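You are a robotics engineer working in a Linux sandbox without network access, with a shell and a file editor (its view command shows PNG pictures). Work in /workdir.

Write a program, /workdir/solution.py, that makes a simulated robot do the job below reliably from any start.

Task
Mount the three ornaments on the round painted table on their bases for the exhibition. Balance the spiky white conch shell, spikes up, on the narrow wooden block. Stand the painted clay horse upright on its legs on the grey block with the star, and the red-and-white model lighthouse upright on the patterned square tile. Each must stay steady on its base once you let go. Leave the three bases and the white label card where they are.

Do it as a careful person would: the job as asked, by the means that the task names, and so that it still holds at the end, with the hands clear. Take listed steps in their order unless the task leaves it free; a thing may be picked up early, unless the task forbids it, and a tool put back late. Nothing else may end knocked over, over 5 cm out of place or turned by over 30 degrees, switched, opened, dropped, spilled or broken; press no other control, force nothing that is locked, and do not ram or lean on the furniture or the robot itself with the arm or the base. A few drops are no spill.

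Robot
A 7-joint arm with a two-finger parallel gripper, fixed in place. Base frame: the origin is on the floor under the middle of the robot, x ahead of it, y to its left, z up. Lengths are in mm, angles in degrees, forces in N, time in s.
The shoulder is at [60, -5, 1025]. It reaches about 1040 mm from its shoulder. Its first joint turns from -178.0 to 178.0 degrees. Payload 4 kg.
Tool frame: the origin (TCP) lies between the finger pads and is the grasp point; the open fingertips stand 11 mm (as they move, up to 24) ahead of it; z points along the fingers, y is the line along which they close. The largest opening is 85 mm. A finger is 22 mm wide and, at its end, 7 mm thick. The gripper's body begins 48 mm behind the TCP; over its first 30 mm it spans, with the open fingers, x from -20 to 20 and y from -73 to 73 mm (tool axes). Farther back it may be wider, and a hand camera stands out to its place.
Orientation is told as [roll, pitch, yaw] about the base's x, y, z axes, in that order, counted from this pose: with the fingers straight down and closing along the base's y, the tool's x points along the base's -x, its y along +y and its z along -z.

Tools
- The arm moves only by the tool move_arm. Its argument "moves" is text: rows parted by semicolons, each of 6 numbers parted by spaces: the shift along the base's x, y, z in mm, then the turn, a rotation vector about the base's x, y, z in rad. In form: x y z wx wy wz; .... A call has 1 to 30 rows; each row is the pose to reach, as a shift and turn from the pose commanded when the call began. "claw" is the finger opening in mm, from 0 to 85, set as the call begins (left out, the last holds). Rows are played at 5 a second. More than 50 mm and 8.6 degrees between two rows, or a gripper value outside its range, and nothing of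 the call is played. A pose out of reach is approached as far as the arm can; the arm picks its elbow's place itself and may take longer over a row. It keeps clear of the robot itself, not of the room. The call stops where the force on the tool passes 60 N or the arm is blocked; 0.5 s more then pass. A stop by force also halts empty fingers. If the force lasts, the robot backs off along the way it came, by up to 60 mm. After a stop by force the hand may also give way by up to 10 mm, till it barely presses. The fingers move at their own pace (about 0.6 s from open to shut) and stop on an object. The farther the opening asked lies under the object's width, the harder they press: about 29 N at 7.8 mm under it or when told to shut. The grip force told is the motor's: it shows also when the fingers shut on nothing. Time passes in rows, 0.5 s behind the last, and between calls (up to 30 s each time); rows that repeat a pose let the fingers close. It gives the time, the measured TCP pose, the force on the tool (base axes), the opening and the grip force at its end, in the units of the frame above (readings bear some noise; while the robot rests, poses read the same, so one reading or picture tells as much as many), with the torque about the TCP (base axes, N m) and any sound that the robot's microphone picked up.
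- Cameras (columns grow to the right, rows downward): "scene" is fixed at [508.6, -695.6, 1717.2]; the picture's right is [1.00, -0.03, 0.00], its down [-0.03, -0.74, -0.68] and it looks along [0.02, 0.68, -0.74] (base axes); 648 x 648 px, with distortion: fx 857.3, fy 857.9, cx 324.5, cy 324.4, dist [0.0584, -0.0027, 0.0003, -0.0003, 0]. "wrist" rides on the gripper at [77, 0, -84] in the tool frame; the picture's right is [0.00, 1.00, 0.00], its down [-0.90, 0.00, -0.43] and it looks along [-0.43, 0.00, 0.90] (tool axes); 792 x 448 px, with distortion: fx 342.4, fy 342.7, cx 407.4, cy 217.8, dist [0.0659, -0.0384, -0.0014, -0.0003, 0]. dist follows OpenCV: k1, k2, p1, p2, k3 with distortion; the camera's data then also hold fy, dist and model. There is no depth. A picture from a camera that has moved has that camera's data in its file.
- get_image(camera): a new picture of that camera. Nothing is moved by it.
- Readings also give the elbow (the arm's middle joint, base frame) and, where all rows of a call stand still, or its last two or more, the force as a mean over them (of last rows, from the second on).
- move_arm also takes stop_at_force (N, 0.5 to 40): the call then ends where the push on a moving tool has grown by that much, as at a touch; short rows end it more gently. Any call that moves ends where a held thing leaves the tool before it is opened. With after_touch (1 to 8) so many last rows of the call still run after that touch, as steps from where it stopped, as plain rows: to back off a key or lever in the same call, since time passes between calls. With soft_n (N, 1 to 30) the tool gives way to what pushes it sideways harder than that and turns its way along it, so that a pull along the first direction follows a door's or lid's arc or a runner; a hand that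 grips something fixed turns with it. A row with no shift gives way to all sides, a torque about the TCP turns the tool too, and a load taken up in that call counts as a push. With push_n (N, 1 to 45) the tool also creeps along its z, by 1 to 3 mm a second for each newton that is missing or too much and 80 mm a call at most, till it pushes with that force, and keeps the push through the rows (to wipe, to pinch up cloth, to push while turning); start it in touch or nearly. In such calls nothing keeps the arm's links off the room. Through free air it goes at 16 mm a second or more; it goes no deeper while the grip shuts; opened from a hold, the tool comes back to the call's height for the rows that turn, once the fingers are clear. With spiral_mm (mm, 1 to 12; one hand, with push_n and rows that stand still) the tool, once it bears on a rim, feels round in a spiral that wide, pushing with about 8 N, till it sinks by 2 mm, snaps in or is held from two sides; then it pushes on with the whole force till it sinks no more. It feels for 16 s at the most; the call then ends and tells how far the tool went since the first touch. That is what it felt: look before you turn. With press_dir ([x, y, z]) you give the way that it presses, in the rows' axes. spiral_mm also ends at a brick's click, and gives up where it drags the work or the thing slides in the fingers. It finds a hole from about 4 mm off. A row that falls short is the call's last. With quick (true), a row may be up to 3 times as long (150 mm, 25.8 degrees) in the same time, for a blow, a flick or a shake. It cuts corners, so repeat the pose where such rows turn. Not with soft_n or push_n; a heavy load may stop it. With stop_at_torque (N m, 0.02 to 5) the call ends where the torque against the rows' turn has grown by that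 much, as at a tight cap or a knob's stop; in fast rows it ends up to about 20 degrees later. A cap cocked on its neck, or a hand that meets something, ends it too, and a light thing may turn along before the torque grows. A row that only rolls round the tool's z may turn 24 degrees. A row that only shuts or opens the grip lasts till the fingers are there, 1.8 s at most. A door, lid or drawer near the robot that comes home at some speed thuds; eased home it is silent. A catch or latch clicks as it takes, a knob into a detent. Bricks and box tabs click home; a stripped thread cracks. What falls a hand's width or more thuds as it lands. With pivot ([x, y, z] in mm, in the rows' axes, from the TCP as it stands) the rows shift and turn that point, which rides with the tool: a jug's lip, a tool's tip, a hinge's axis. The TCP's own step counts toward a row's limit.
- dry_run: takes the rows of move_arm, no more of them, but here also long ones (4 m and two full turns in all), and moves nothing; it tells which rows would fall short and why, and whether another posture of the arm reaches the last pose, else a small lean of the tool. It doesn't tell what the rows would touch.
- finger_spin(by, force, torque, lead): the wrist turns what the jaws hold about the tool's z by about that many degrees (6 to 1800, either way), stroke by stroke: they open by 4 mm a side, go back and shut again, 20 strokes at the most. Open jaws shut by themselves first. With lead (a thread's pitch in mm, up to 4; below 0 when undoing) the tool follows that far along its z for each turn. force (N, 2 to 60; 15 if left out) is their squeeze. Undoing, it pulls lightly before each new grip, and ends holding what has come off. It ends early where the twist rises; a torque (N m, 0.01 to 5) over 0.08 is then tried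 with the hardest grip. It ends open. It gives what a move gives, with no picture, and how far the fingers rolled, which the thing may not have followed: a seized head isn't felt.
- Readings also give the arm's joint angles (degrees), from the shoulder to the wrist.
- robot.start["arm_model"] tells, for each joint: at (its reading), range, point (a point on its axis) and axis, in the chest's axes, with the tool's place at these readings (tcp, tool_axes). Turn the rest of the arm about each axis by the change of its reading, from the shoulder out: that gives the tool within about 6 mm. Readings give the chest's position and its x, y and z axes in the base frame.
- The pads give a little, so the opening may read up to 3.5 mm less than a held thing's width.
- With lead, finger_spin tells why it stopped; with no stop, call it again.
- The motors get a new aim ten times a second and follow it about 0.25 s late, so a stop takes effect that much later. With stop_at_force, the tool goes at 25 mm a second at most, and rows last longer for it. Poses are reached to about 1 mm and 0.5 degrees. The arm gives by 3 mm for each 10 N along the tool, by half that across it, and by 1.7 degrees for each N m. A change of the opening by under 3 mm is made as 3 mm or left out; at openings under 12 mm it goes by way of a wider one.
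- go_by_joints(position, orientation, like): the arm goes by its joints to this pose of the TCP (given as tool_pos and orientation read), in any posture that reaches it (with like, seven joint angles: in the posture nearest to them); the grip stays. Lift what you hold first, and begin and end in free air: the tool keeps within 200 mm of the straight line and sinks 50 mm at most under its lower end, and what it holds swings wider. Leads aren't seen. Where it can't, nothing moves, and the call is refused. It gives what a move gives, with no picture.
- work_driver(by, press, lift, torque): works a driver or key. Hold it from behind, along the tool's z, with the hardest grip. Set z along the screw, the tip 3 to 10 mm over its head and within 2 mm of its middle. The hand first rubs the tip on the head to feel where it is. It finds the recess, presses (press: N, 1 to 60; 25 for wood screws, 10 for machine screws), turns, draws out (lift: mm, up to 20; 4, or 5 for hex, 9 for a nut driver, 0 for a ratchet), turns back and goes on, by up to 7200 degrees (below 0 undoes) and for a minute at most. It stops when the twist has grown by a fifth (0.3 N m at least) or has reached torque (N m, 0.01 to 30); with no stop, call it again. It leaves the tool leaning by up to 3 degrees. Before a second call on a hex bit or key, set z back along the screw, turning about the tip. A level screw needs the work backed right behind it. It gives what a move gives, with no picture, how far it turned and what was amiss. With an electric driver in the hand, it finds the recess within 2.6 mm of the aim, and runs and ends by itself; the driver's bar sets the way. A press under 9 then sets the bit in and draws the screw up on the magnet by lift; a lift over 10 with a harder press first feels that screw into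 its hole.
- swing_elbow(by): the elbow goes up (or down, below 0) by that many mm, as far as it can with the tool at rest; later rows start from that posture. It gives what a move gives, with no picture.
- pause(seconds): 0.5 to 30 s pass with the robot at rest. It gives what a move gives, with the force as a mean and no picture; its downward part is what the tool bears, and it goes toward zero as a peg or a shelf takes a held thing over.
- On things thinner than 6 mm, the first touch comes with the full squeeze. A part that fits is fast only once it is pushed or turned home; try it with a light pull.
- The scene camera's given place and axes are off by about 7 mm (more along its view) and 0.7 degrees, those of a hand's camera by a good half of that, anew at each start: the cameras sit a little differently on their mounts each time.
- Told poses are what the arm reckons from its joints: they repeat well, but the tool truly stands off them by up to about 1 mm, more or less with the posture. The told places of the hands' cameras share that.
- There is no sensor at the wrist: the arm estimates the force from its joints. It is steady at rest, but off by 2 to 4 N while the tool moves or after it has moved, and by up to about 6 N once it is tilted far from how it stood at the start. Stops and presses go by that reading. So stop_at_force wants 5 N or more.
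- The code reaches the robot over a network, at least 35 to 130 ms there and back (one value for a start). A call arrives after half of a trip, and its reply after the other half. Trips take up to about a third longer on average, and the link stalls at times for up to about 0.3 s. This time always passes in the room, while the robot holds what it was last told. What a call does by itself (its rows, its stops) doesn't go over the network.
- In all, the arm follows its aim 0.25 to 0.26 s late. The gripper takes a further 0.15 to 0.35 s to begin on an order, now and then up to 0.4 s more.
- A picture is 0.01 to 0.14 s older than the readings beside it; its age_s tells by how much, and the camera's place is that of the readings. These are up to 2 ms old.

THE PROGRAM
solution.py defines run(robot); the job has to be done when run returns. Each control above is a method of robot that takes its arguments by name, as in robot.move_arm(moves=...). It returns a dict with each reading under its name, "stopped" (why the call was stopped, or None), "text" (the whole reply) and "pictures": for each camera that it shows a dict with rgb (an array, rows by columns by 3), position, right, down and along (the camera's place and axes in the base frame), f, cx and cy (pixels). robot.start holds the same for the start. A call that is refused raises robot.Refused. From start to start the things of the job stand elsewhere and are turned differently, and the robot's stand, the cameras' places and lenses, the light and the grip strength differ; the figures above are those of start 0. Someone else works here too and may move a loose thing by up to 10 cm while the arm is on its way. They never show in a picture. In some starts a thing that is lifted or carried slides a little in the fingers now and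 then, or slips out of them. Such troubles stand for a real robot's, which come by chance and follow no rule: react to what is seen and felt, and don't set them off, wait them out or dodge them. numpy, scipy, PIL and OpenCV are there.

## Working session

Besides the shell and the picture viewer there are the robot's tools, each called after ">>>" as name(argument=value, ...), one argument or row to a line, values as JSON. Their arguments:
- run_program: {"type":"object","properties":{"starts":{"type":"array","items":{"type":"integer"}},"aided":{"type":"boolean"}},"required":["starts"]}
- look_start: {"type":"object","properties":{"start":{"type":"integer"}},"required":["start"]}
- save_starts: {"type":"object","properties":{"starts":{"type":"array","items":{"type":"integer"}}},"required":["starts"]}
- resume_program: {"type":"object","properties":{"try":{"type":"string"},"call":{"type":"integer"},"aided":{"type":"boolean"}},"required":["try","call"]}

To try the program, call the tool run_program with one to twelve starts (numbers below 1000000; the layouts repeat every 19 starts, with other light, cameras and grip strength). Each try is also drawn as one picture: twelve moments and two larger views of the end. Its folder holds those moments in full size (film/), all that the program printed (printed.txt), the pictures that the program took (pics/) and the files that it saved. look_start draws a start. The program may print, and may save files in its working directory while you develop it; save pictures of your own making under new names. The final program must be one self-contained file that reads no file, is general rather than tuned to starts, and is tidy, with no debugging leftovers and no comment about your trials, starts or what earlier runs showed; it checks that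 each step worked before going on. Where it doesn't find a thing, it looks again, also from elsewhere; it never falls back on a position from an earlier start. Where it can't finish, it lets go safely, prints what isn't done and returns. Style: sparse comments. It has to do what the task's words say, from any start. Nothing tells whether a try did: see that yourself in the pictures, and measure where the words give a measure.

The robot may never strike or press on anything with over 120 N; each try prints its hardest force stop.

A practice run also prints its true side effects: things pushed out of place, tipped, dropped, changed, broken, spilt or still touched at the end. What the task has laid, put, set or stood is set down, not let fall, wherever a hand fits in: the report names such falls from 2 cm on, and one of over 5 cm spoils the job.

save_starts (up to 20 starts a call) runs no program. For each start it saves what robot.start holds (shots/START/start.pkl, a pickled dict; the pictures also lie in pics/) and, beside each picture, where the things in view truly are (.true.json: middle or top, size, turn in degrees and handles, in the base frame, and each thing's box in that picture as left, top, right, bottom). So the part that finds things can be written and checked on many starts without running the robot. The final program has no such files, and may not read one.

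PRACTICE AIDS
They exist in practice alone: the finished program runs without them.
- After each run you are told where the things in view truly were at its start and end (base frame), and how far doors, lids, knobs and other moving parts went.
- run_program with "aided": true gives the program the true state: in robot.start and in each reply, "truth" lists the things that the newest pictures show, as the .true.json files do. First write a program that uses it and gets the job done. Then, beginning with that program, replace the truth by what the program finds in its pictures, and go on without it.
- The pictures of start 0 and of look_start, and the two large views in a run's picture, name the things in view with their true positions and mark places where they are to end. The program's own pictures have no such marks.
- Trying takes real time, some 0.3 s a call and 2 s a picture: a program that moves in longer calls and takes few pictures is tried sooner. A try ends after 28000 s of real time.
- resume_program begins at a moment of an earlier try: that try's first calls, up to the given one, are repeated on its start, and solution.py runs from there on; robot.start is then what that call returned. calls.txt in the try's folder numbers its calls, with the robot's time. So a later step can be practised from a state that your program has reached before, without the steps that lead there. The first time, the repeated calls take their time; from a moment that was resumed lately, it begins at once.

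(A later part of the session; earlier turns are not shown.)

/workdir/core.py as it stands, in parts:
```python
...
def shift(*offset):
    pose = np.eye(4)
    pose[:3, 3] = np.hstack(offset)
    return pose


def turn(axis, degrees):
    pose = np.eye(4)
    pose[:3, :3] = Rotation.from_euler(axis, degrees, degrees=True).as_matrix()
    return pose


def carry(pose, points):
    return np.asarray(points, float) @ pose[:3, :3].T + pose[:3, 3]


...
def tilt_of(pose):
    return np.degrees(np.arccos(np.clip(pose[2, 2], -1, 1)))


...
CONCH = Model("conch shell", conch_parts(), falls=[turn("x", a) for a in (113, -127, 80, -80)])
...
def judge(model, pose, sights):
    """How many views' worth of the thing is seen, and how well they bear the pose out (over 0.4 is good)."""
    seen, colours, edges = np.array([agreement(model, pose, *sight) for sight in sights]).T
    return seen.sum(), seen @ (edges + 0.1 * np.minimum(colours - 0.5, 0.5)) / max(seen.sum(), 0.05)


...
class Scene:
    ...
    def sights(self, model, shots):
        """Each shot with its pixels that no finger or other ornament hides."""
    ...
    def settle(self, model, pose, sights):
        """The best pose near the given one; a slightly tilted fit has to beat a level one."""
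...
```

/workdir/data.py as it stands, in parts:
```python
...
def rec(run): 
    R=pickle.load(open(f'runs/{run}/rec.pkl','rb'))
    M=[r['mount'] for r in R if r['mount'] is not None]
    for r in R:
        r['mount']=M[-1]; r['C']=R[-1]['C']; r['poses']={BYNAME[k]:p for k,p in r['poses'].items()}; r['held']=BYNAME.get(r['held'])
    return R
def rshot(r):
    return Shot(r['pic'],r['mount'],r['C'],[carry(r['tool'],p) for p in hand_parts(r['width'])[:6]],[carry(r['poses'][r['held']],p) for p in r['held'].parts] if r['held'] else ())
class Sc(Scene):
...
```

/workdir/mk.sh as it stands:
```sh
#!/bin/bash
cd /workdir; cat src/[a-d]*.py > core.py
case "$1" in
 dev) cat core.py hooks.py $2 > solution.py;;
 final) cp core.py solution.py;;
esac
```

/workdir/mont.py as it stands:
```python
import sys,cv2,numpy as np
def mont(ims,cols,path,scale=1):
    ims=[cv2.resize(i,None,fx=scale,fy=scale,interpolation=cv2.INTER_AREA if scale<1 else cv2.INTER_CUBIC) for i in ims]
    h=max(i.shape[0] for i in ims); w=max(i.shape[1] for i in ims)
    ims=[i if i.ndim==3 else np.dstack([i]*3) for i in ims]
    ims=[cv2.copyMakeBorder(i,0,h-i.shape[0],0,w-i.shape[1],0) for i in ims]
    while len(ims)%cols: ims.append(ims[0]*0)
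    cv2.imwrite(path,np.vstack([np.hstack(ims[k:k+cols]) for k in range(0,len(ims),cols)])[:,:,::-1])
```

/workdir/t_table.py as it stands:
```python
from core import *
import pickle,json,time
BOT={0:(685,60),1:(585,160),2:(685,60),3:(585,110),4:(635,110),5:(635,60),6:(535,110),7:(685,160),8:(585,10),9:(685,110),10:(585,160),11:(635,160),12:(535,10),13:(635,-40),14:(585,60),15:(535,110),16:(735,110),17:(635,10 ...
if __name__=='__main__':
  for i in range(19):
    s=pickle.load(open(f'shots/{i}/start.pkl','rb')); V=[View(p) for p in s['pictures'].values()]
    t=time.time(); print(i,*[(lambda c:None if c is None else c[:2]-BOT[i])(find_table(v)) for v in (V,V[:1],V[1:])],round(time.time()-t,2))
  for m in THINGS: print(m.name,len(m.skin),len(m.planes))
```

```bash
cd /workdir && cat src/b1_fit.py src/c_arm.py; cat hooks.py data.py x_drop.py rep.sh
```

```text
def colour_table():
    """How likely each paint is to show in each colour bin."""
    light, red, yellow = np.mgrid[:COLOUR_BINS[0], :COLOUR_BINS[1], :COLOUR_BINS[2]]
    table = np.zeros((len(PAINTS), *COLOUR_BINS))
    for likely, blobs in zip(table, PAINTS.values()):
        for share, lightness, spread, redness, yellowness in blobs:
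            middle = colour_place(lightness, redness, yellowness)
            for weight, width in ((0.7, 1.6), (0.3, 3.0)):
                blob = np.exp(-0.5 * (((light - middle[0]) * 0.1 / spread) ** 2
                                      + ((red - middle[1]) / width) ** 2 + ((yellow - middle[2]) / width) ** 2))
                likely += share * weight * blob / blob.sum()
    return table.reshape(len(PAINTS), 1, -1)


def colour_place(lightness, redness, yellowness):
    return lightness / 0.1 + 18, np.arcsinh(redness / 0.07) * 6 + 9, np.arcsinh(yellowness / 0.1) * 6 + 11


COLOUR_BINS = 21, 31, 31
COLOUR_TABLE = colour_table()


def white_of(logs, top, rim):
    """The table's white in log colours. Where that is overexposed, shade on the unpainted rim gives its tint."""
    top = logs[top][::5] if top.sum() > 2000 else logs[::4, ::4].reshape(-1, 3)
    white, clipped = np.percentile(top, 85, axis=0), (top > np.log(262)).mean(axis=0)
    shade = logs[rim & (logs.max(axis=2) < np.log(260)) & (logs.min(axis=2) > white.min() - 0.3)]
    white = white + 0.35 * np.maximum(clipped - 0.15, 0)
    if clipped.max() < 0.1 or len(shade) < 100:
        return white
    # The deeper the shade, the warmer it is.
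    tint = np.median(shade - shade[:, 1:2], axis=0) + (0, 0, 0.09 * clipped.min())
    return tint + (white - tint).max()


class Shot(View):
    """A wrist picture with its edges and with the odds that a pixel shows a paint and not the ground."""

    def __init__(self, picture, mount, table, hand, held=()):
        super().__init__(picture, mount)
        self.blank_out(self.free, hand, 5)
        off_table, off_middle, ground = np.ones_like(self.free), np.ones_like(self.free), self.free.copy()
        for mask, radius in ((off_table, TABLE_RADIUS), (off_middle, TABLE_RADIUS - 45)):
            self.blank_out(mask, [table + cone((0, 0, -0.1), (0, 0, 0), radius, radius, 48)], 1)
        self.blank_out(ground, held, 8)
        logs = np.log(cv2.GaussianBlur(self.rgb.astype(np.float32), (0, 0), 0.8) + 12)
        top = (ground > 0) & (off_table == 0)
        logs -= white_of(logs, top, top & (off_middle > 0))
        colours = logs @ np.float32([[1 / 3, 1, 0.5], [1 / 3, -1, 0.5], [1 / 3, 0, -1]])
        bins = np.ravel_multi_index(np.rint(colour_place(*colours.transpose(2, 0, 1))).astype(int), COLOUR_BINS, "clip")
        self.bins = bins + off_table.astype(int) * np.prod(COLOUR_BINS)
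        counts = np.bincount(self.bins[ground > 0], minlength=2 * np.prod(COLOUR_BINS)).reshape(2, *COLOUR_BINS)
        counts = ndimage.gaussian_filter(counts + 0.3, (0, 0.8, 1, 1)).reshape(2, -1)
        odds = np.log(0.2 + 0.8 * COLOUR_TABLE / counts * counts.sum(axis=1, keepdims=True))
        self.odds = np.minimum(odds, 2.5).reshape(len(PAINTS), -1).astype(np.float32)
        dx, dy = [cv2.Sobel(colours * np.float32([1, 1.2, 1.2]), -1, *order, scale=1 / 8) for order in ((1, 0), (0, 1))]
        self.edges = np.dstack([(a * b).sum(axis=2) for a, b in ((dx, dx), (dx, dy), (dy, dy))])

    def odds_at(self, paints, pixels):
        return self.odds[paints, self.look_up(self.bins, pixels)]


def outline(model, pose, shot, free):
    """Visible contour samples: their points, pixels, outward normals and paints."""
    corners = carry(pose, model.corners)
    pixels = shot.project(corners)
    rows, first = [], 0
    for part, count in enumerate(map(len, model.parts)):
        start = first + cv2.convexHull(pixels[first:first + count].astype(np.float32), returnPoints=False).ravel()
        end = np.roll(start, -1)
        lengths = np.linalg.norm(corners[end] - corners[start], axis=1)
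        marks = np.arange(1.5, lengths.sum(), 3.0)
        side = np.searchsorted(np.cumsum(lengths), marks)
        rows.append(np.c_[start[side], end[side], np.full(len(side), part), (np.cumsum(lengths)[side] - marks) / lengths[side]])
        first += count
    rows = np.vstack(rows)
    (start, end, part), left = rows[:, :3].T.astype(int), rows[:, 3:]
    points = corners[start] * left + corners[end] * (1 - left)
    inverse = np.linalg.inv(pose)
    entries = model.entries(carry(inverse, shot.eye), carry(inverse, points))
    entries[np.arange(len(part)), part] = np.inf
    places = shot.project(points)
    keep = (entries.min(axis=1) > 0) & (shot.look_up(free, places) > 0)
    along = (pixels[end] - pixels[start])[keep]
    normals = along[:, ::-1] * (1, -1) / (np.linalg.norm(along, axis=1, keepdims=True) + 1e-9)
    return points[keep], places[keep], normals, model.paints[part[keep]]


def edges_across(shot, free, places, normals, paints, reach):
    """Offsets along the normals, and how much each looks like the edge of that paint."""
    offsets = np.arange(-reach - 0.5, reach + 0.6, 0.5)
    pixels = places[:, None] + offsets[:, None] * normals[:, None]
    xx, xy, yy = sample(shot.edges, pixels).transpose(2, 0, 1)
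    across = xx * normals[:, :1] ** 2 + 2 * xy * normals[:, :1] * normals[:, 1:] + yy * normals[:, 1:] ** 2
    strength = across / (across + 3 * (xx + yy - across) + 0.02 ** 2) * shot.look_up(free, pixels)
    strength *= np.clip(0.7 + 0.3 * shot.odds_at(paints[:, None], pixels - 2.5 * normals[:, None]), 0, 1)
    crest = (across[:, 1:-1] >= across[:, :-2]) & (across[:, 1:-1] > across[:, 2:])
    return offsets[1:-1], strength[:, 1:-1] * crest


def twisted(frame, twist):
    pose = shift(twist[:3])
    pose[:3, :3] = Rotation.from_rotvec(twist[3:], degrees=True).as_matrix()
    return frame @ pose @ np.linalg.inv(frame)


def fit(model, pose, sights, spread, frame=None, slacks=(6, 5, 4, 3, 2.5, 2, 1.5, 1.2, 1)):
    """Draws the model's contours to the edges. The spread says how far it may shift and turn in the frame."""
    frame = shift(carry(pose, model.middle)) if frame is None else frame
    twist, spread = np.zeros(6), np.array(spread, float)
    for slack in slacks:
        now = twisted(frame, twist * spread)
        nudges = [twisted(frame, (twist + nudge) * spread) @ np.linalg.inv(now) for nudge in np.eye(6) * 0.01]
        normal, pull = np.eye(6), -twist
        for shot, free in sights:
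            points, places, normals, paints = outline(model, now @ pose, shot, free)
            if len(points) < 8:
                continue
            width = slack * max(1, shot.focal[0] / np.linalg.norm(points.mean(axis=0) - shot.eye))
            offsets, strength = edges_across(shot, free, places, normals, paints, np.ceil(2.5 * width))
            strength = strength ** 2 * np.exp(-0.5 * (offsets / width) ** 2)
            total = strength.sum(axis=1) + 0.1
            weights = strength.sum(axis=1) / total / width ** 2 / 4
            moved = shot.project(np.array([carry(nudge, points) for nudge in nudges]))
            slopes = ((moved - places) * normals).sum(axis=2) / 0.01
            normal = normal + slopes * weights @ slopes.T
            pull = pull + slopes * weights @ (1.3 * strength @ offsets / total)
        twist = twist + np.linalg.solve(normal, pull)
    return twisted(frame, twist * spread) @ pose


def agreement(model, pose, shot, free):
    """How much of the thing the shot shows, and how well its colours and its edges agree there."""
    eye = carry(np.linalg.inv(pose), shot.eye)
    rays = eye - model.skin
    facing = (rays * model.normals).sum(axis=1) / np.linalg.norm(rays, axis=1)
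    front = np.flatnonzero(facing > 0.15)
    front = front[model.entries(eye, model.skin[front]).min(axis=1) > -1]
    pixels = shot.project(carry(pose, model.skin[front]))
    weights = facing[front] * shot.look_up(free, pixels)
    _, places, normals, paints = outline(model, pose, shot, free)
    if weights.sum() < 5 or len(places) < 8:
        return 0.0, 0.0, 0.0
    reach = np.ceil(max(2, 1.5 * shot.focal[0] / np.linalg.norm(eye - model.middle)))
    edges = edges_across(shot, free, places, normals, paints, reach)[1].max(axis=1).mean()
    colours = weights @ shot.odds_at(model.skin_paints[front], pixels) / weights.sum()
    return weights.sum() / facing[front].sum(), colours, edges


def guesses(model, stance, sights, table, count):
    """The likeliest level poses of the model in this stance on the table, by colour votes."""
    cell, half, margin = 5.0, 240, 18
    size = int(2 * half / cell) + 1
    points = carry(stance, model.skin)
    upper = np.flatnonzero((model.normals @ stance[2, :3] > -0.1) & (points[:, 2] > points[:, 2].max() * 0.3 - 2))
    upper = upper[::len(upper) // 150 + 1]
    on_top = model.normals[upper] @ stance[2, :3] > 0.5
    levels = np.rint(points[upper, 2] / 8).astype(int) * 8
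    votes = {}
    for level in set(levels):
        pixels = [shot.plan_pixels(table, half + margin * cell, cell, TABLE_Z + level) for shot, _ in sights]
        odds = np.array([shot.odds[:, shot.look_up(shot.bins, p)] for (shot, _), p in zip(sights, pixels)])
        seen = np.array([shot.look_up(free, p) for (shot, free), p in zip(sights, pixels)])
        either = odds[:, model.paints].max(axis=1) - 0.7
        for paint, top in set(zip(model.skin_paints[upper][levels == level], on_top[levels == level])):
            vote = odds[:, paint] if top else np.maximum(odds[:, paint], either)
            votes[level, paint, top] = cv2.GaussianBlur((vote * seen).sum(axis=0), (0, 0), 0.7)
    yaws = np.arange(0, 360 if tilt_of(stance) > 1 else model.period or 1, 10)
    scores = np.zeros((len(yaws), size, size), np.float32)
    for score, yaw in zip(scores, yaws):
        cells = np.rint(carry(turn("z", yaw), points[upper])[:, :2] / cell).astype(int) + margin
        for (x, y), key in zip(cells, zip(levels, model.skin_paints[upper], on_top)):
            score += votes[key][y:y + size, x:x + size]
    peaks = np.argwhere(scores == ndimage.maximum_filter(scores, 5, mode=("wrap", "nearest", "nearest")))
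    peaks = peaks[np.linalg.norm(peaks[:, 1:] * cell - half, axis=1) < TABLE_RADIUS]
    peaks = peaks[np.argsort(-scores[tuple(peaks.T)])[:count]]
    return [shift(table[:2] - half + cell * np.array([x, y]), TABLE_Z) @ turn("z", yaws[k]) @ stance for k, y, x in peaks]


# ---------------------------------------------------------------- arm

DOWNWARD = np.diag([-1.0, 1.0, -1.0, 1.0])
UPPER_ARM, FOREARM, HAND_LENGTH = 420.8, 314.3, 309.5


class Trouble(Exception):
    """A step that did not work."""


def state_of(pose):
    """A tool pose as x, y, z, its lean from straight down (two angles) and its yaw."""
    axis = np.cross(-UP, pose[:3, 2])
    lean = axis * np.arctan2(np.linalg.norm(axis), -pose[2, 2]) / max(np.linalg.norm(axis), 1e-9)
    return np.r_[pose[:3, 3], np.degrees(lean[:2]), bearing(Rotation.from_rotvec(-lean).apply(-pose[:3, 0]))]


def pose_of(state):
    lean = np.eye(4)
    lean[:3, :3] = Rotation.from_rotvec(np.radians([state[3], state[4], 0])).as_matrix()
    return shift(state[:3]) @ lean @ turn("z", state[5]) @ DOWNWARD


def posture(pose):
    """The wrist's distance from the shoulder, its bend and its roll, with the elbow up."""
    along, ahead = pose[:3, 2], -pose[:3, 0]
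    wrist = pose[:3, 3] - HAND_LENGTH * along - SHOULDER
    reach = np.linalg.norm(wrist)
    sag = np.arccos(np.clip((reach ** 2 + FOREARM ** 2 - UPPER_ARM ** 2) / (2 * reach * FOREARM), -1, 1))
    slope = np.arcsin(wrist[2] / reach) - sag
    forearm = heading(bearing(wrist)) * np.cos(slope) + UP * np.sin(slope)
    roll = np.degrees(np.arctan2(np.cross(forearm, ahead) @ along, -forearm @ ahead))
    return reach, np.degrees(np.arccos(np.clip(forearm @ along, -1, 1))), roll


def reachable(pose, spare=0):
    reach, bend, roll = posture(pose)
    return 330 < reach < 718 + 2.5 * spare and 20 < bend < 108 + spare and abs(roll) < 158 + spare


def eased(pose):
    """The pose, leaned outward as far as it takes to reach it."""
    outward = bearing(pose[:3, 3] - SHOULDER)
    step = shift(pose[:3, 3]) @ turn("z", outward) @ turn("y", -1) @ turn("z", -outward) @ shift(-pose[:3, 3])
    for _ in range(45):
        if posture(pose)[0] > 712:
            pose = step @ pose
    return pose


def between(start, end, step, swing):
    """States from after the start to the end, at most a step (mm) and a swing (degrees) apart."""
    change = end - start
    count = max(np.linalg.norm(change[:3]) / step, np.linalg.norm(change[3:]) / swing, 1)
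    return list(np.linspace(start, end, int(np.ceil(count)) + 1)[1:])


def unwound(start, roll, goal):
    """The goal's state, with its yaw counted the way round that the last joint allows."""
    end = state_of(goal)
    direct = wrap(end[5] - start[5])
    turned = posture(goal)[2] - roll + bearing(end[:3] - SHOULDER) - bearing(start[:3] - SHOULDER)
    end[5] = start[5] + (direct if abs(direct) < 20 else turned + wrap(direct - turned))
    return end


class Arm:
    def __init__(self, robot):
        self.robot = robot
        self.note(robot.start)

    def note(self, reply):
        self.pose = shift(reply["tool_pos"]) @ turn("xyz", reply["orientation"]) @ DOWNWARD
        self.width = reply["width"]
        self.joints = reply["joint angles"]
        self.stopped = reply["stopped"]
        self.slipped = "left the tool" in (self.stopped or "")

    def play(self, states, **options):
        """Goes through the states until they end or an expected touch stops the arm."""
        for first in range(0, len(states), 20):
            rows = []
            for state in states[first:first + 20]:
                pose = pose_of(state)
                turned = Rotation.from_matrix(pose[:3, :3] @ self.pose[:3, :3].T).as_rotvec()
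                rows.append(np.r_[pose[:3, 3] - self.pose[:3, 3], turned])
            moves = ";".join(" ".join(f"{value:.4f}" for value in row) for row in rows)
            try:
                self.note(self.robot.move_arm(moves=moves, **options))
            except self.robot.Refused as refusal:
                raise Trouble(f"a move was refused ({refusal})") from refusal
            if self.slipped:
                raise Trouble("the ornament slipped out of the fingers")
            if self.stopped and "stop_at_force" in options:
                return
            if self.stopped or np.linalg.norm(self.pose[:3, 3] - pose[:3, 3]) > 6 or angle_between(self.pose, pose) > 4:
                raise Trouble("the arm fell short")

    def move(self, *goals, step=42, swing=7.5, **options):
        states, roll = [state_of(self.pose)], self.joints[6]
        for goal in goals:
            states += between(states[-1], unwound(states[-1], roll, goal), step, swing)
            roll = posture(goal)[2]
        self.play(states[1:] + states[-1:], **options)

    def follow(self, waypoints):
        states = [state_of(self.pose)]
        for waypoint in waypoints:
            states += between(states[-1], waypoint, 20, 7)
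        self.play(states[1:] + states[-1:])

    def rise(self, height):
        if self.pose[2, 3] < height - 25:
            self.move(eased(shift(0, 0, height - self.pose[2, 3]) @ self.pose), step=25)

    def set_claw(self, opening):
        self.play([state_of(self.pose)] * 4, claw=opening)

    def feel_to(self, goal, beyond, way=None):
        """Goes to the goal and a little beyond it, till it touches. Returns how far short of the goal it is."""
        way = goal[:3, 2] if way is None else way
        short = np.inf
        for _ in range(3):
            before, now = short, state_of(self.pose)
            far = (goal[:3, 3] - now[:3]) @ way
            marks = [unwound(now, self.joints[6], shift(-back * way) @ goal) for back in (min(far, 70), min(far, 8), -beyond)]
            states = between(now, marks[0], 5, 2) + between(marks[0], marks[1], 5, 2) + between(marks[1], marks[2], 2, 2)
            self.play(states + states[-1:], stop_at_force=5.5)
            short = (goal[:3, 3] - self.pose[:3, 3]) @ way
            if not self.stopped or short < 2.5 or before - short < 2:
                break
        return short


import pickle, time, traceback
np.set_printoptions(suppress=True,precision=1,linewidth=200)
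LOG=open('log.txt','w'); REC=[]; STATE={'t':0,'truth':{}}
NAMES={'clay horse':HORSE,'lino block':LINO,'small model lighthouse':LIGHTHOUSE,'painted tile':TILE,'conch shell':CONCH,'wooden plaque':BLOCK,'exhibit label':LABEL}
def log(*a): print(f"{STATE['t']:.0f}",*a,file=LOG,flush=True)
def brief(m,p):
    w=carry(p,m.corners); return np.r_[(w.min(0)+w.max(0))[:2]/2,w[:,2].min()-705,bearing(p[:3,0]),tilt_of(p)]
def tru(m):
    t=STATE['truth'].get(m)
    return '' if t is None else f"true {t['centre'][:2]} {t['foot_top_z'][0]-705} {t['yaw']} {t['tilt']}"
class Spy:
    def __init__(s,r): s.r=r; s.start=r.start; s.Refused=r.Refused; s.n=0
    def __getattr__(s,name):
        def call(**k):
            r=getattr(s.r,name)(**k); s.n+=1
            STATE['t']=r.get('t',STATE['t'])
            if 'truth' in r and name=='get_image': STATE['truth']={NAMES[t['name']]:t for t in r['truth'] if t['name'] in NAMES}
            if name=='get_image':
                j=STATE['job']
                REC.append(dict(n=s.n,pic=r['pictures'][k['camera']],truth=r.get('truth'),tool=j.arm.pose,width=j.arm.width,mount=j.scene.mount,C=j.scene.table,poses={m.name:p for m,p in j.scene.poses.items()},held=j.held and j.held.name))
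            elif name!='dry_run':
                ex=[l for l in r['text'].split('\n') if 'reach' in l or 'sound' in l or 'hear' in l or 'microphone' in l]
                log(f' .{s.n}',{a:b for a,b in k.items() if a!='moves'},r['tool_pos'],r['orientation'],'F',r['contact_force'],'w',r['width'],r['grasp_force'],'J',np.round(r['joint angles']).astype(int),(r['stopped'] or '')[:70],*ex)
            return r
        return call
def hook(cls,name,after):
    f=getattr(cls,name)
    def g(self,*a,**k):
        r=f(self,*a,**k); after(self,r,*a); return r
    setattr(cls,name,g)
_judge=judge
def _la(sc,shots,*a):
    for m in THINGS:
        log('S',m.name,*([brief(m,sc.poses[m]),np.array(judge(m,sc.poses[m],sc.sights(m,shots))).round(2).tolist()] if m in sc.poses else ['MISSING']),tru(m))
hook(Scene,'locate_all',_la)
hook(Scene,'calibrate',lambda sc,r,*a:log('mount',sc.mount[:3],np.degrees(sc.mount[3:]),sc.table))
_confirm=Scene.confirm
def confirm(sc,shot,target,held=None):
    o=[]
    for m,p in sc.poses.items():
        if m is held: continue
        si=sc.sights(m,[shot]); q=fit(m,p,si,LEVEL); a,b=judge(m,q,si)
        if a>.05: o.append(f'{m.name[:5]} {a:.2f} {b:.2f} {apart(m,p,q):.1f}')
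    log('C',' | '.join(o))
    _confirm(sc,shot,target,held)
    if target: log('T',target.name,brief(target,sc.poses[target]),tru(target))
Scene.confirm=confirm
def _fh(sc,r,m,grip):
    d=r[1]@np.linalg.inv(grip); c=carry(np.linalg.inv(grip),[0,0,0])
    log('H',m.name,'d',d[:3,3],Rotation.from_matrix(d[:3,:3]).as_rotvec(degrees=True),np.array(judge(m,sc.poses[m],[(r[0],r[0].free)])).round(2).tolist(),brief(m,sc.poses[m]),tru(m))
hook(Scene,'follow_held',_fh)
hook(Arm,'feel_to',lambda a,r,*x:log('short',round(r,1)))
_ti=Trouble.__init__
def _tinit(s,msg): log('TROUBLE',msg); _ti(s,msg)
Trouble.__init__=_tinit
hook(Job,'__init__',lambda j,r,*a:STATE.update(job=j))
_run=run
def run(robot):
    t=time.time()
    try: _run(Spy(robot))
    finally: log('end',round(time.time()-t)); pickle.dump(REC,open('rec.pkl','wb'))
from core import *
import pickle,glob,time,os
from mont import mont
np.set_printoptions(suppress=True,precision=2,linewidth=170)
NAMES={'clay horse':HORSE,'lino block':LINO,'small model lighthouse':LIGHTHOUSE,'painted tile':TILE,'conch shell':CONCH,'wooden plaque':BLOCK,'exhibit label':LABEL}
def true_poses(truth):
    out={}
    for t in truth:
        m=NAMES.get(t['name'])
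        if m is None: continue
        p=shift(t['centre'][:2],t['foot_top_z'][0])@turn('z',t['yaw']+(90 if m in (LINO,BLOCK) else 0))
        out[m]=p@shift(-12,0,0) if m is HORSE else p
    return out
FILES=[f for f in sorted(glob.glob('runs/00[89]_start*/shots.pkl')) if '008_start8' not in f]
def scene(f):
    S=pickle.load(open(f,'rb')); last={}
    for s in S[::-1]: last.update(true_poses(s['truth']))
    for s in S:
        last={**last,**true_poses(s['truth'])}; s['poses']=last
        s['tool']=shift(s['pos'])@turn('xyz',s['ori'])@DOWNWARD
    mf=f[:-9]+'mount.npy'
    if not os.path.exists(mf): np.save(mf,find_mount([View(s['pic']) for s in S[:4]],S[0]['C']))
    return S,np.load(mf)

def shots_of(S,m,I=None):
    return [Shot(s['pic'],m,s['C'],[carry(s['tool'],p) for p in hand_parts(s['width'])[:6]]) for s in (S if I is None else [S[i] for i in I])]
def sights_of(model,shots,poses):
    out=[]
    for v in shots:
        fr=v.free.copy(); d=lambda o:np.linalg.norm(carry(poses[o],o.middle)-v.eye)
        for o,q in poses.items():
            if o is not model and o in BASE_OF and (model not in BASE_OF or (model in poses and d(o)<d(model))): v.blank_out(fr,[carry(q,p) for p in o.parts],3)
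        out.append((v,fr))
    return out
def draw(model,pose,shot,free,size=240,half=95):
    c=carry(pose,model.middle); c0=shot.project(c); s=size/2/(half*shot.focal[0]/np.linalg.norm(shot.eye-c))
    M=np.array([[s,0,size/2-s*c0[0]],[0,s,size/2-s*c0[1]]]); im=cv2.warpAffine(shot.rgb,M,(size,size),flags=cv2.INTER_CUBIC)
    for u in outline(model,pose,shot,free)[1]@M[:,:2].T+M[:,2]: cv2.circle(im,tuple(np.round(u).astype(int)),1,(0,200,0),-1)
    return im
def err(model,p,q):
    d=np.linalg.inv(q)@p; return np.r_[d[:2,3],wrap(bearing(d[:3,0]),model.period) if model.period else 0]
BYNAME={m.name:m for m in THINGS}
def rec(run): 
    R=pickle.load(open(f'runs/{run}/rec.pkl','rb'))
    M=[r['mount'] for r in R if r['mount'] is not None]
    for r in R:
        r['mount']=M[-1]; r['C']=R[-1]['C']; r['poses']={BYNAME[k]:p for k,p in r['poses'].items()}; r['held']=BYNAME.get(r['held'])
    return R
def rshot(r):
    return Shot(r['pic'],r['mount'],r['C'],[carry(r['tool'],p) for p in hand_parts(r['width'])[:6]],[carry(r['poses'][r['held']],p) for p in r['held'].parts] if r['held'] else ())
class Sc(Scene):
    def __init__(s,r): s.poses=dict(r['poses']); s.table=r['C']; s.mount=r['mount']; s.doubts={}; s.demands=dict.fromkeys(THINGS,.37)
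def overlay(model,pose,shot,im=None,col=(0,220,0)):
    im=shot.rgb.copy() if im is None else im
    for u in outline(model,pose,shot,shot.free)[1]: cv2.circle(im,tuple(np.round(u).astype(int)),1,col,-1)
    return im
import os
hook(Job,'__init__',lambda j,r,*a:j.effort.update({HORSE:99,LIGHTHOUSE:99,CONCH:6}))
_bring=Job.bring
def bring(self,stand):
    if self.held is CONCH and not STATE.get('dropped'):
        STATE['dropped']=True
        k=int(abs(self.scene.table[0]*7+self.scene.table[1]*3+self.scene.poses[TILE][0,3]*1000))%8
        d=[25,45,60,68,76,84,95,110][k]
        path=carry_path(self.scene,CONCH,np.linalg.inv(self.grasp.pose),stand@self.grasp.pose)
        fine=np.array([s for a,b in zip(path,path[1:]) for s in between(a,b,2,9)])
        n=np.flatnonzero(np.linalg.norm(fine[:,:2]-path[-1,:2],axis=1)<d)[0]
        self.arm.follow(list(fine[:n:6])+[fine[n]])
        rel=np.linalg.inv(self.scene.poses[BLOCK])@self.arm.pose@np.linalg.inv(self.grasp.pose)
        print('test drop at',d,rel[:3,3].round()); log('DROP',d,rel[:3,3])
        self.held=None
        try: self.arm.set_claw(85)
        except Trouble: pass
        raise Trouble('test drop')
    _bring(self,stand)
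Job.bring=bring
#!/bin/bash
for d in runs/$1_start*; do echo "== $d $(tail -1 $d/log.txt)"; grep -E "TROUBLE|MISSING|reach|hear|sound|left the" $d/log.txt | cut -c1-200; grep " H " $d/log.txt | python3 -c "
import sys,re
for l in sys.stdin:
    v=[float(x) for g in re.findall(r'\[([^\]]*)\]',l)[:3] for x in g.replace(',',' ').split()]
    if max(map(abs,v[:3]))>3 or max(map(abs,v[3:6]))>3 or v[7]<.4: print('  ',' '.join(l.split()))
"; grep " short " $d/log.txt | awk '{printf "%s ",$3} END{print ""}'; done
```

View /workdir/v_a.png

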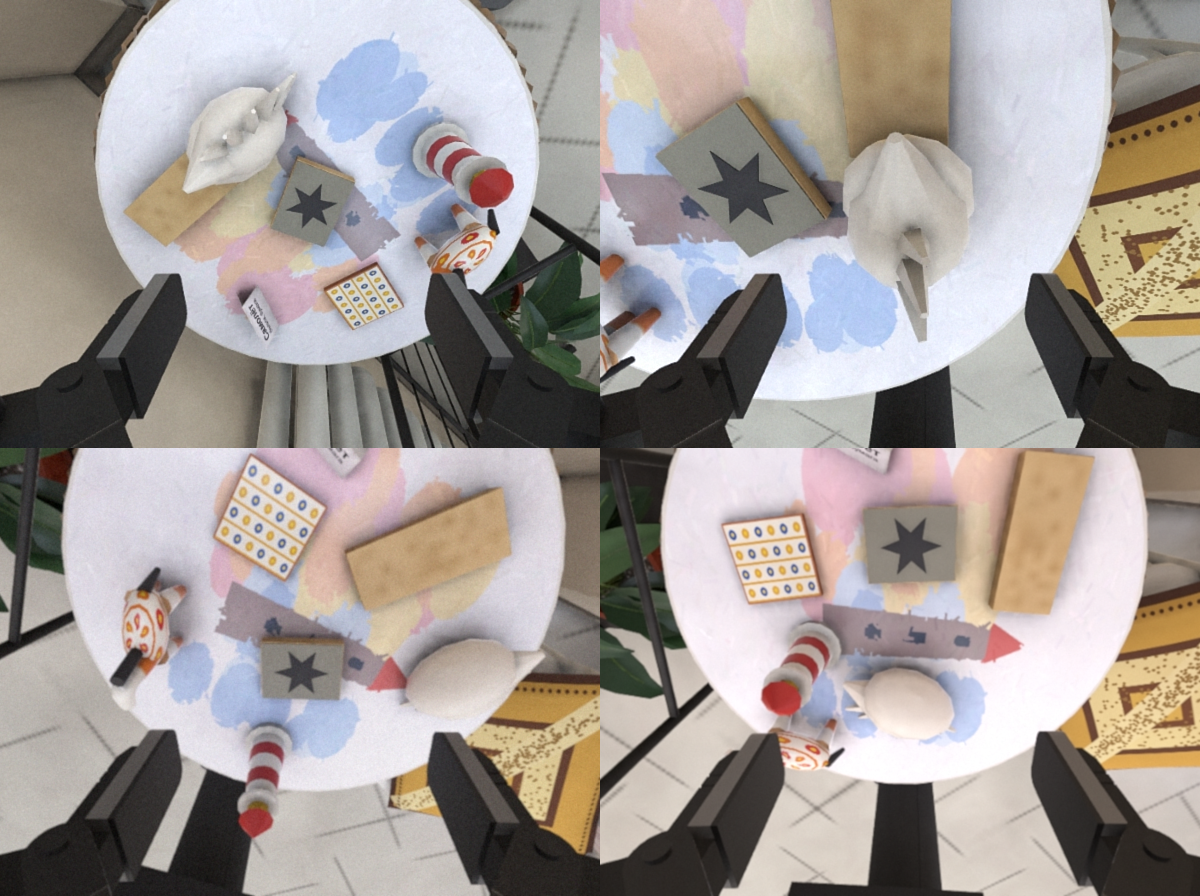

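```bash
cd /workdir && ./mk.sh final && for s in 4 8; do echo == $s; grep -E "DROP|TROUBLE| S conch| T conch| H conch|short" runs/025_start$s/log.txt | cut -c1-170; done; cat t_loc.py; cat ed.py; grep -n "" runs/025_start4/calls.txt | sed -n 1,45p | cut -c1-90
```

```text
== 4
13 S conch shell [537.2  -9.9  -0.  180.    0. ] [4.46, 0.59] true [535.0, -10.0] 0.0 -180.0 0
13 S conch shell [ 537.3   -9.8   -0.  -180.     0. ] [4.51, 0.59] true [535.0, -10.0] 0.0 -180.0 0
40 TROUBLE the conch shell is not where it was
55 S conch shell [ 567.4  -62.3    0.  -179.1    0. ] [4.35, 0.61] true [565.0, -63.0] 0.0 -179.0 0
67 T conch shell [ 567.4  -62.8    0.  -179.3    0. ] true [565.0, -63.0] 0.0 -179.0 0
69 T conch shell [ 567.1  -62.8    0.  -179.4    0. ] true [565.0, -63.0] 0.0 -179.0 0
75 short -0.9
78 H conch shell d [-0.4 -0.1  1.1] [ 0.3 -0.2  0. ] [0.95, 0.51] [ 567.1  -62.4   13.6 -179.     0.4] true [565.0, -63.0] 15.0 -179.0 0
82 DROP 68 [-67.8 -12.   40.6]
84 TROUBLE test drop
100 S conch shell [629.8 -15.   10.2 179.7   4.2] [4.69, 0.4] true [613.0, -17.0] -28.0 178.0 38
122 T conch shell [628.6 -15.9  10.2 178.6   4.2] true [613.0, -17.0] -28.0 178.0 38
125 TROUBLE the conch shell is not where it was
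143 S conch shell [629.  -16.1   9.7 178.5   5.5] [4.44, 0.42] true [613.0, -17.0] -28.0 178.0 38
163 T conch shell [628.1 -16.2   9.7 176.4   5.5] true [613.0, -17.0] -28.0 178.0 38
165 TROUBLE the conch shell is not where it was
181 S conch shell [ 630.1  -15.6   11.1 -179.9    3.5] [4.66, 0.39] true [613.0, -17.0] -28.0 178.0 38
203 T conch shell [629.6 -16.4  11.1 178.9   3.5] true [613.0, -17.0] -28.0 178.0 38
205 TROUBLE the conch shell is not where it was
222 S conch shell [ 630.6  -15.5   11.4 -179.9    3.5] [4.0, 0.42] true [613.0, -17.0] -28.0 178.0 38
243 T conch shell [629.8 -15.9  11.4 178.5   3.5] true [613.0, -17.0] -28.0 178.0 38
245 T conch shell [630.2 -16.1  11.4 178.5   3.5] true [613.0, -17.0] -28.0 178.0 38
251 short 0.3
256 TROUBLE the fingers did not close on the conch shell as they should
271 S conch shell [630.5 -16.   12.3 179.1   3.2] [4.7, 0.44] true [613.0, -16.0] -27.0 179.0 38
== 8
14 S conch shell [ 486.2 -110.2    0.   180.     0. ] [4.62, 0.62] true [485.0, -110.0] 0.0 180.0 0
14 S conch shell [ 486.2 -110.2    0.   180.     0. ] [4.63, 0.62] true [485.0, -110.0] 0.0 180.0 0
39 T conch shell [ 486.6 -109.8    0.   179.6    0. ] true [485.0, -110.0] 0.0 180.0 0
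41 TROUBLE the conch shell is not where it was
59 S conch shell [ 554.9 -159.7    0.  -178.8    0. ] [4.33, 0.64] true [553.0, -160.0] 0.0 -179.0 0
71 T conch shell [ 555.2 -159.7    0.  -179.2    0. ] true [553.0, -160.0] 0.0 -179.0 0
73 T conch shell [ 554.9 -159.7    0.  -179.     0. ] true [553.0, -160.0] 0.0 -179.0 0
79 short -1.2
82 H conch shell d [-0.7 -0.7  1.2] [ 0.4  0.3 -0.1] [0.93, 0.55] [ 553.5 -158.4   12.4 -179.1    0.5] true [552.0, -159.0] 13.0 -179.0 0
86 DROP 84 [-83.3 -11.5  40.8]
88 TROUBLE test drop
105 S conch shell [ 628.2 -112.4   10.1 -164.7    5.7] [4.0, 0.56] true [618.0, -117.0] -19.0 -165.0 26
118 T conch shell [ 628.4 -113.1   10.1 -165.3    5.7] true [618.0, -117.0] -19.0 -165.0 26
120 T conch shell [ 628.4 -112.7   10.1 -164.9    5.7] true [618.0, -117.0] -19.0 -165.0 26
126 short -0.9
130 H conch shell d [ 2.  -0.9 10.2] [ 1.4  0.6 -3.6] [0.96, 0.33] [ 630.2 -109.1   12.8 -161.2    6.7] true [617.0, -111.0] -21.0 -161.0 28
133 H conch shell d [ 0. -0.  0.] [-0.  0. -0.] [0.96, 0.25] [ 727.2  -75.7   41.1 -164.9    0.1] true [714.0, -75.0] 12.0 -164.0 24
137 short 11.0
141 H conch shell d [ 0. -0.  0.] [-0.  0.  0.] [0.95, 0.25] [ 727.   -76.    41.  -164.4    0.3] true [714.0, -75.0] 14.0 -163.0 22
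145 short 10.1
148 H conch shell d [-0.7 -1.1  4.5] [  3.2 -15.9  -2.5] [0.95, 0.34] [ 719.2  -75.2   34.2 -161.7   16.4] true [714.0, -75.0] 17.0 -164.0 19
153 short 10.0
155 TROUBLE the conch shell did not touch down where it should
162 short 9.9
183 S conch shell [ 594.4 -142.7    0.  -152.3    0. ] [3.96, 0.59] true [593.0, -143.0] 0.0 -154.0 0
190 T conch shell [ 595.  -142.5    0.  -154.2    0. ] true [593.0, -143.0] 0.0 -154.0 0
192 T conch shell [ 594.9 -142.7    0.  -154.1    0. ] true [593.0, -143.0] 0.0 -154.0 0
198 short -1.1
202 H conch shell d [-1.1 -0.5  1.1] [ 0.5 -0.2  0.1] [0.93, 0.61] [ 593.4 -142.5   13.7 -154.6    0.6] true [592.0, -143.0] 15.0 -154.0 0
206 H conch shell d [-0.9 -0.3  0.6] [ 0.7 -0.1  0.1] [0.93, 0.56] [ 727.6  -75.3   40.5 -164.5    0.8] true [726.0, -76.0] 40.0 -164.0 1
209 short 0.1
216 T conch shell [ 727.4  -76.1   24.  -165.     0. ] true [725.0, -76.0] 24.0 -165.0 0
232 S conch shell [ 726.6  -76.5   24.  -164.5    0. ] [3.11, 0.69] true [725.0, -76.0] 24.0 -165.0 0
from data import *
import multiprocessing as mp,sys
def one(a):
    cv2.setNumThreads(0); run,i0=a
    R=rec(run); rs=(R[i0:]+R)[:5]; shots=[rshot(r) for r in rs]; sc=Sc(rs[0]); sc.poses={m:p for m,p in sc.poses.items() if m not in BASE_OF}; T={}; t0=time.time()
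    for r in rs: T.update({NAMES[t['name']]:t for t in r['truth'] if t['name'] in NAMES})
    out=[]
    for m in THINGS: sc.locate(m,shots)
    for m in THINGS[:3]:
        if m not in sc.poses: out.append(f'{m.name[:5]} MISSING tilt {T[m]["tilt"]}'); continue
        p=sc.poses[m]; c=carry(p,{CONCH:[-1.5,0,52],HORSE:[12,0,55],LIGHTHOUSE:[0,0,67.5]}[m])
        out.append(f'{m.name[:5]} {np.linalg.norm(c-T[m]["centre"]):.0f} {tilt_of(p):.0f}/{T[m]["tilt"]} {judge(m,p,sc.sights(m,shots))[1]:.2f}')
    return f'{run} {i0} '+' | '.join(out)+f' {len(sc.poses)} {time.time()-t0:.0f}s'
if __name__=='__main__':
    with mp.Pool(2) as p: print('\n'.join(p.map(one,[(f'012_start{s}',i) for s in (0,3,8,10,12,17) for i in (-10,-5)]+[('011_start3',0),('011_start38',7),('011_start51',31),('011_start39',0),('011_start54',0)])))
def sub(p,a,b,new):
    s=open(p).read(); i=s.index(a); j=s.index(b,i) if b else len(s); open(p,'w').write(s[:i]+new+s[j:])
def rep(p,a,b):
    s=open(p).read(); assert a in s,a; open(p,'w').write(s.replace(a,b))
1:1 2.6 s move_arm
2:2 2.6 s get_image
3:3 5.6 s move_arm
4:4 5.6 s get_image
5:5 8.6 s move_arm
6:6 8.7 s get_image
7:7 10.6 s move_arm
8:8 10.7 s get_image
9:9 13.2 s move_arm
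10:10 13.3 s get_image
11:11 39.5 s move_arm
12:12 39.5 s get_image
13:13 44.2 s move_arm
14:14 44.3 s get_image
15:15 47.2 s move_arm
16:16 47.3 s get_image
17:17 50.2 s move_arm
18:18 50.3 s get_image
19:19 52.2 s move_arm
20:20 52.3 s get_image
21:21 54.9 s move_arm
22:22 54.9 s get_image
23:23 66.0 s move_arm
24:24 66.8 s move_arm
25:25 66.8 s get_image
26:26 69.0 s move_arm
27:27 69.1 s get_image
28:28 73.9 s move_arm
29:29 74.8 s move_arm
30:30 76.6 s move_arm
31:31 77.9 s move_arm
32:32 78.0 s get_image
33:33 81.8 s move_arm
34:34 83.6 s move_arm
35:35 85.1 s move_arm
36:36 88.9 s move_arm
37:37 88.9 s get_image
38:38 92.1 s move_arm
39:39 92.1 s get_image
40:40 95.1 s move_arm
41:41 95.2 s get_image
42:42 97.1 s move_arm
43:43 97.2 s get_image
44:44 99.7 s move_arm
45:45 99.8 s get_image
```

```bash
cd /workdir && export OMP_NUM_THREADS=1 OPENBLAS_NUM_THREADS=1 && cat > t_pitch.py <<'E'
from data import *
for run in ('025_start4','025_start8'):
    R=rec(run)
    idx=[i for i,r in enumerate(R) if any(t['name']=='conch shell' and t['tilt']>20 for t in r['truth'])]
    rs=[R[i] for i in idx[:5]]; shots=[rshot(r) for r in rs]; sc=Sc(R[idx[5]]); p0=sc.poses[CONCH]
    t=[t for t in rs[0]['truth'] if t['name']=='conch shell'][0]; print(run,t['centre'],t['yaw'],t['tilt'])
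    si=sc.sights(CONCH,shots)
    print('now',carry(p0,[-1.5,0,52]),tilt_of(p0),np.round(judge(CONCH,p0,si),2))
    for a in (-45,-35,-25,-15,15,25,35,45):
        s=p0@shift(0,0,42)@turn('y',a)@shift(0,0,-42)
        p=sc.settle(CONCH,s,si)
        print(a,carry(p,[-1.5,0,52]),round(tilt_of(p),1),np.round(judge(CONCH,p,si),2),round(carry(p,CONCH.corners)[:,2].min()-705,1))
E
python3 t_pitch.py
```

```text
025_start4 [613.0, -17.0, 765.0] 178.0 38
now [630.28 -16.25 766.96] 4.215422104480432 [4.69 0.4 ]
-45 [642.5  -18.97 761.97] 47.0 [4.56 0.31] -10.2
-35 [635.6  -17.72 763.16] 27.2 [4.66 0.37] 0.8
-25 [638.45 -17.9  765.15] 24.0 [4.65 0.36] 3.6
-15 [612.37 -17.18 757.  ] 0.0 [4.75 0.29] 0.0
15 [621.73 -16.72 767.05] 16.8 [4.7  0.48] 7.1
25 [622.07 -17.   768.08] 17.7 [4.68 0.49] 7.8
35 [614.75 -17.07 765.35] 38.4 [4.67 0.64] -1.8
45 [614.76 -17.06 765.36] 38.4 [4.67 0.64] -1.7
025_start8 [618.0, -117.0, 765.0] -165.0 26
now [ 626.86 -113.59  767.29] 5.689272481310445 [4.   0.56]
-45 [ 641.69 -111.53  761.01] 38.6 [3.98 0.4 ] -5.0
-35 [ 633.39 -113.14  762.99] 19.1 [4.   0.47] 3.1
-25 [ 634.43 -111.77  764.61] 16.6 [4.02 0.48] 5.6
-15 [ 624.58 -115.59  757.  ] 0.0 [4.04 0.4 ] 0.0
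15 [ 618.99 -115.95  766.06] 26.3 [3.99 0.68] 2.6
25 [ 619.01 -115.94  766.08] 26.4 [3.99 0.68] 2.6
35 [ 618.73 -115.91  766.59] 27.0 [3.99 0.68] 3.0
45 [ 612.2  -117.53  761.48] 46.8 [4.01 0.56] -7.5
```

```bash
cd /workdir && for f in runs/0{14,17,19,20,21,22,23,24}_start*/log.txt; do [ -f $f ] && python3 - $f <<'E'
import sys,re
L=open(sys.argv[1]).read().split('\n')
for i,l in enumerate(L):
    if 'TROUBLE' in l and 'slipped' in l:
        j=max(k for k in range(i) if "'claw': 0" in L[k])
        g=lambda s:re.search(r'\} (\[[^\]]*\])',s).group(1)
        k=max(k for k in range(i) if re.match(r'\d+  \.',L[k]))
        print(sys.argv[1][5:-8],L[j].split()[0],g(L[j]),re.search(r' w ([\d.]+)',L[j]).group(1),'->',L[k].split()[0],g(L[k]),'calls',sum(bool(re.match(r'\d+  \.',x)) for x in L[j+1:k+1]))
E
done; cat t_plan2.py
```

```text
019_start101 70 [439.6, 212.7, 766.8] 38.1 -> 75 [537.5, 165.2, 799.8] calls 2
019_start101 70 [439.6, 212.7, 766.8] 38.1 -> 77 [537.5, 165.3, 800.0] calls 3
019_start109 43 [488.5, -22.7, 761.1] 76.1 -> 44 [487.6, -22.5, 776.6] calls 1
019_start109 43 [488.5, -22.7, 761.1] 76.1 -> 47 [487.8, -23.0, 778.4] calls 2
019_start109 82 [487.3, -23.4, 761.0] 76.1 -> 86 [533.9, -10.9, 779.2] calls 2
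019_start109 82 [487.3, -23.4, 761.0] 76.1 -> 88 [533.9, -10.9, 779.2] calls 3
023_start115 42 [491.6, 40.5, 761.1] 75.9 -> 46 [571.4, 39.5, 799.7] calls 2
023_start115 42 [491.6, 40.5, 761.1] 75.9 -> 48 [571.5, 39.1, 799.4] calls 3
from t_plan import *
for k in sorted(L):
    sc=Sc(L[k],np.r_[BOT[k],TABLE_Z]); out=[]; t=time.time()
    for m in BASE_OF:
        for _ in range(4):
            if sc.mounted(m): break
            mv=next_move(sc,m,AWKWARD) or next_move(sc,m,np.inf)
            out.append(('' if mv[3] else 'PARK ')+do(sc,*mv[:3]))
    print(k,' | '.join(out),all(map(sc.mounted,BASE_OF)),round(time.time()-t))
```

```bash
cd /workdir && cat t_plan.py; cat t_rand.py | head -40
```

```text
from data import *
from t_table import BOT
import sys
class FakeArm: pass
class Sc(Scene):
    def __init__(s,poses,table): s.poses=dict(poses); s.table=table; s.arm=FakeArm(); s.misses=[]
L={}
for f in FILES:
    S=pickle.load(open(f,'rb')); P={}
    for x in S[::-1]: P.update(true_poses(x['truth']))
    L[int(f.split('start')[1].split('/')[0])%19]=P
def do(sc,m,grasp,stands):
    tool=sc.poses[m]@grasp.pose; c,st=best_stand(Relief(sc,(m,)),m,grasp,stands,tool); goal=st@grasp.pose
    sc.arm.pose=shift(0,0,GAP)@tool; sc.arm.joints=[0]*6+[posture(tool)[2]]; sc.arm.width=grasp.width
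    path=carry_path(sc,m,np.linalg.inv(grasp.pose),goal); sc.poses[m]=shift(st[:2,3],sc.level(st[:3,3]))@turn('z',bearing(st[:3,0]))
    return f'{m.name[:5]} g{grasp.cost:.1f} t{Relief(sc,(m,)).tightness(carry(tool,grasp.swept()))} s{c:.1f} r{posture(goal)[0]:.0f}/{max(posture(pose_of(p))[0] for p in path):.0f} n{len(path)} h{path[:,2].max()-tool[2,3]:.0f}'
if __name__=='__main__':
  for k in sorted(L):
    sc=Sc(L[k],np.r_[BOT[k],TABLE_Z]); out=[]; t=time.time()
    for m in BASE_OF:
      for _ in range(3):
        st=stands_on(sc,m); g=plan_move(sc,m,st)
        if g: out.append(do(sc,m,g,st)); break
        loose=[o for o in BASE_OF if o is not m and not sc.mounted(o)]
        for o in sorted(loose,key=lambda o:plan_move(sc,m,st,(o,)) is None):
            a=stands_aside(sc,o,(m,BASE_OF[m])); g=plan_move(sc,o,a)
            if g: out.append('PARK '+do(sc,o,g,a)); break
        else: out.append('FAIL '+m.name); break
    print(k,' | '.join(out),all(map(sc.mounted,BASE_OF)),round(time.time()-t))
from t_plan import *
from scipy.spatial import cKDTree
import multiprocessing as mp
def gap(a,p,b,q):
    A=carry(p,a.skin[::2]); B=carry(q,b.skin[::2]); return cKDTree(A[:,:2]).query(B[:,:2])[0].min()
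def layout(seed):
    rng=np.random.default_rng(seed); k=rng.integers(19); C=np.r_[BOT[k],TABLE_Z]
    while True:
        P={}
        for m in THINGS[::-1]:
            for _ in range(60):
                j=rng.integers(19); p=L[j][m].copy(); p[:2,3]+=C[:2]-BOT[j]
                if m is not LABEL:
                    p=shift(*rng.normal(size=2)*15,0)@p@turn('z',rng.uniform(0,360) if m not in (CONCH,BLOCK) else rng.normal()*20)
                if m is CONCH and rng.random()<.3: p=shift(rng.uniform(40,100)*heading(rng.uniform(0,360)))@p
                if np.linalg.norm(carry(p,m.corners)[:,:2]-C[:2],axis=1).max()<250 and all(gap(m,p,o,q)>12 for o,q in P.items()): P[m]=p; break
            else: break
        else: return Sc(P,C)
def one(seed):
    cv2.setNumThreads(0); sc=layout(seed); out=[]; effort=dict.fromkeys(BASE_OF,0)
    for _ in range(14):
        left=[m for m in BASE_OF if not sc.mounted(m) and effort[m]<4]
        if not left: break
        m=left[0]; mv=next_move(sc,m,AWKWARD) or next_move(sc,m,np.inf); effort[m]+=1 if mv else 4
        if mv is None: out.append(f'FAIL {m.name} r{np.hypot(*(sc.poses[m][:2,3]-SHOULDER[:2])):.0f} base r{np.hypot(*(sc.poses[BASE_OF[m]][:2,3]-SHOULDER[:2])):.0f}'); continue
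        s=do(sc,*mv[:3])
        if not mv[3]: out.append('park '+s[:5])
        elif mv[1].cost>12 or int(s.split('h')[-1])>52: out.append('AWK '+s)
    return seed,out,all(map(sc.mounted,BASE_OF))
if __name__=='__main__':
    print('min gaps',sorted(round(min(gap(a,P[a],b,P[b]) for a,b in itertools.combinations(THINGS,2))) for P in L.values()))
    with mp.Pool(2) as p: R=p.map(one,range(int(sys.argv[1])),1)
    for s,o,ok in R:
        if not ok or any('AWK' in x for x in o): print(s,o,ok)
    print(sum(r[2] for r in R),len(R),'parks',sum(any('park' in x for x in r[1]) for r in R))
```

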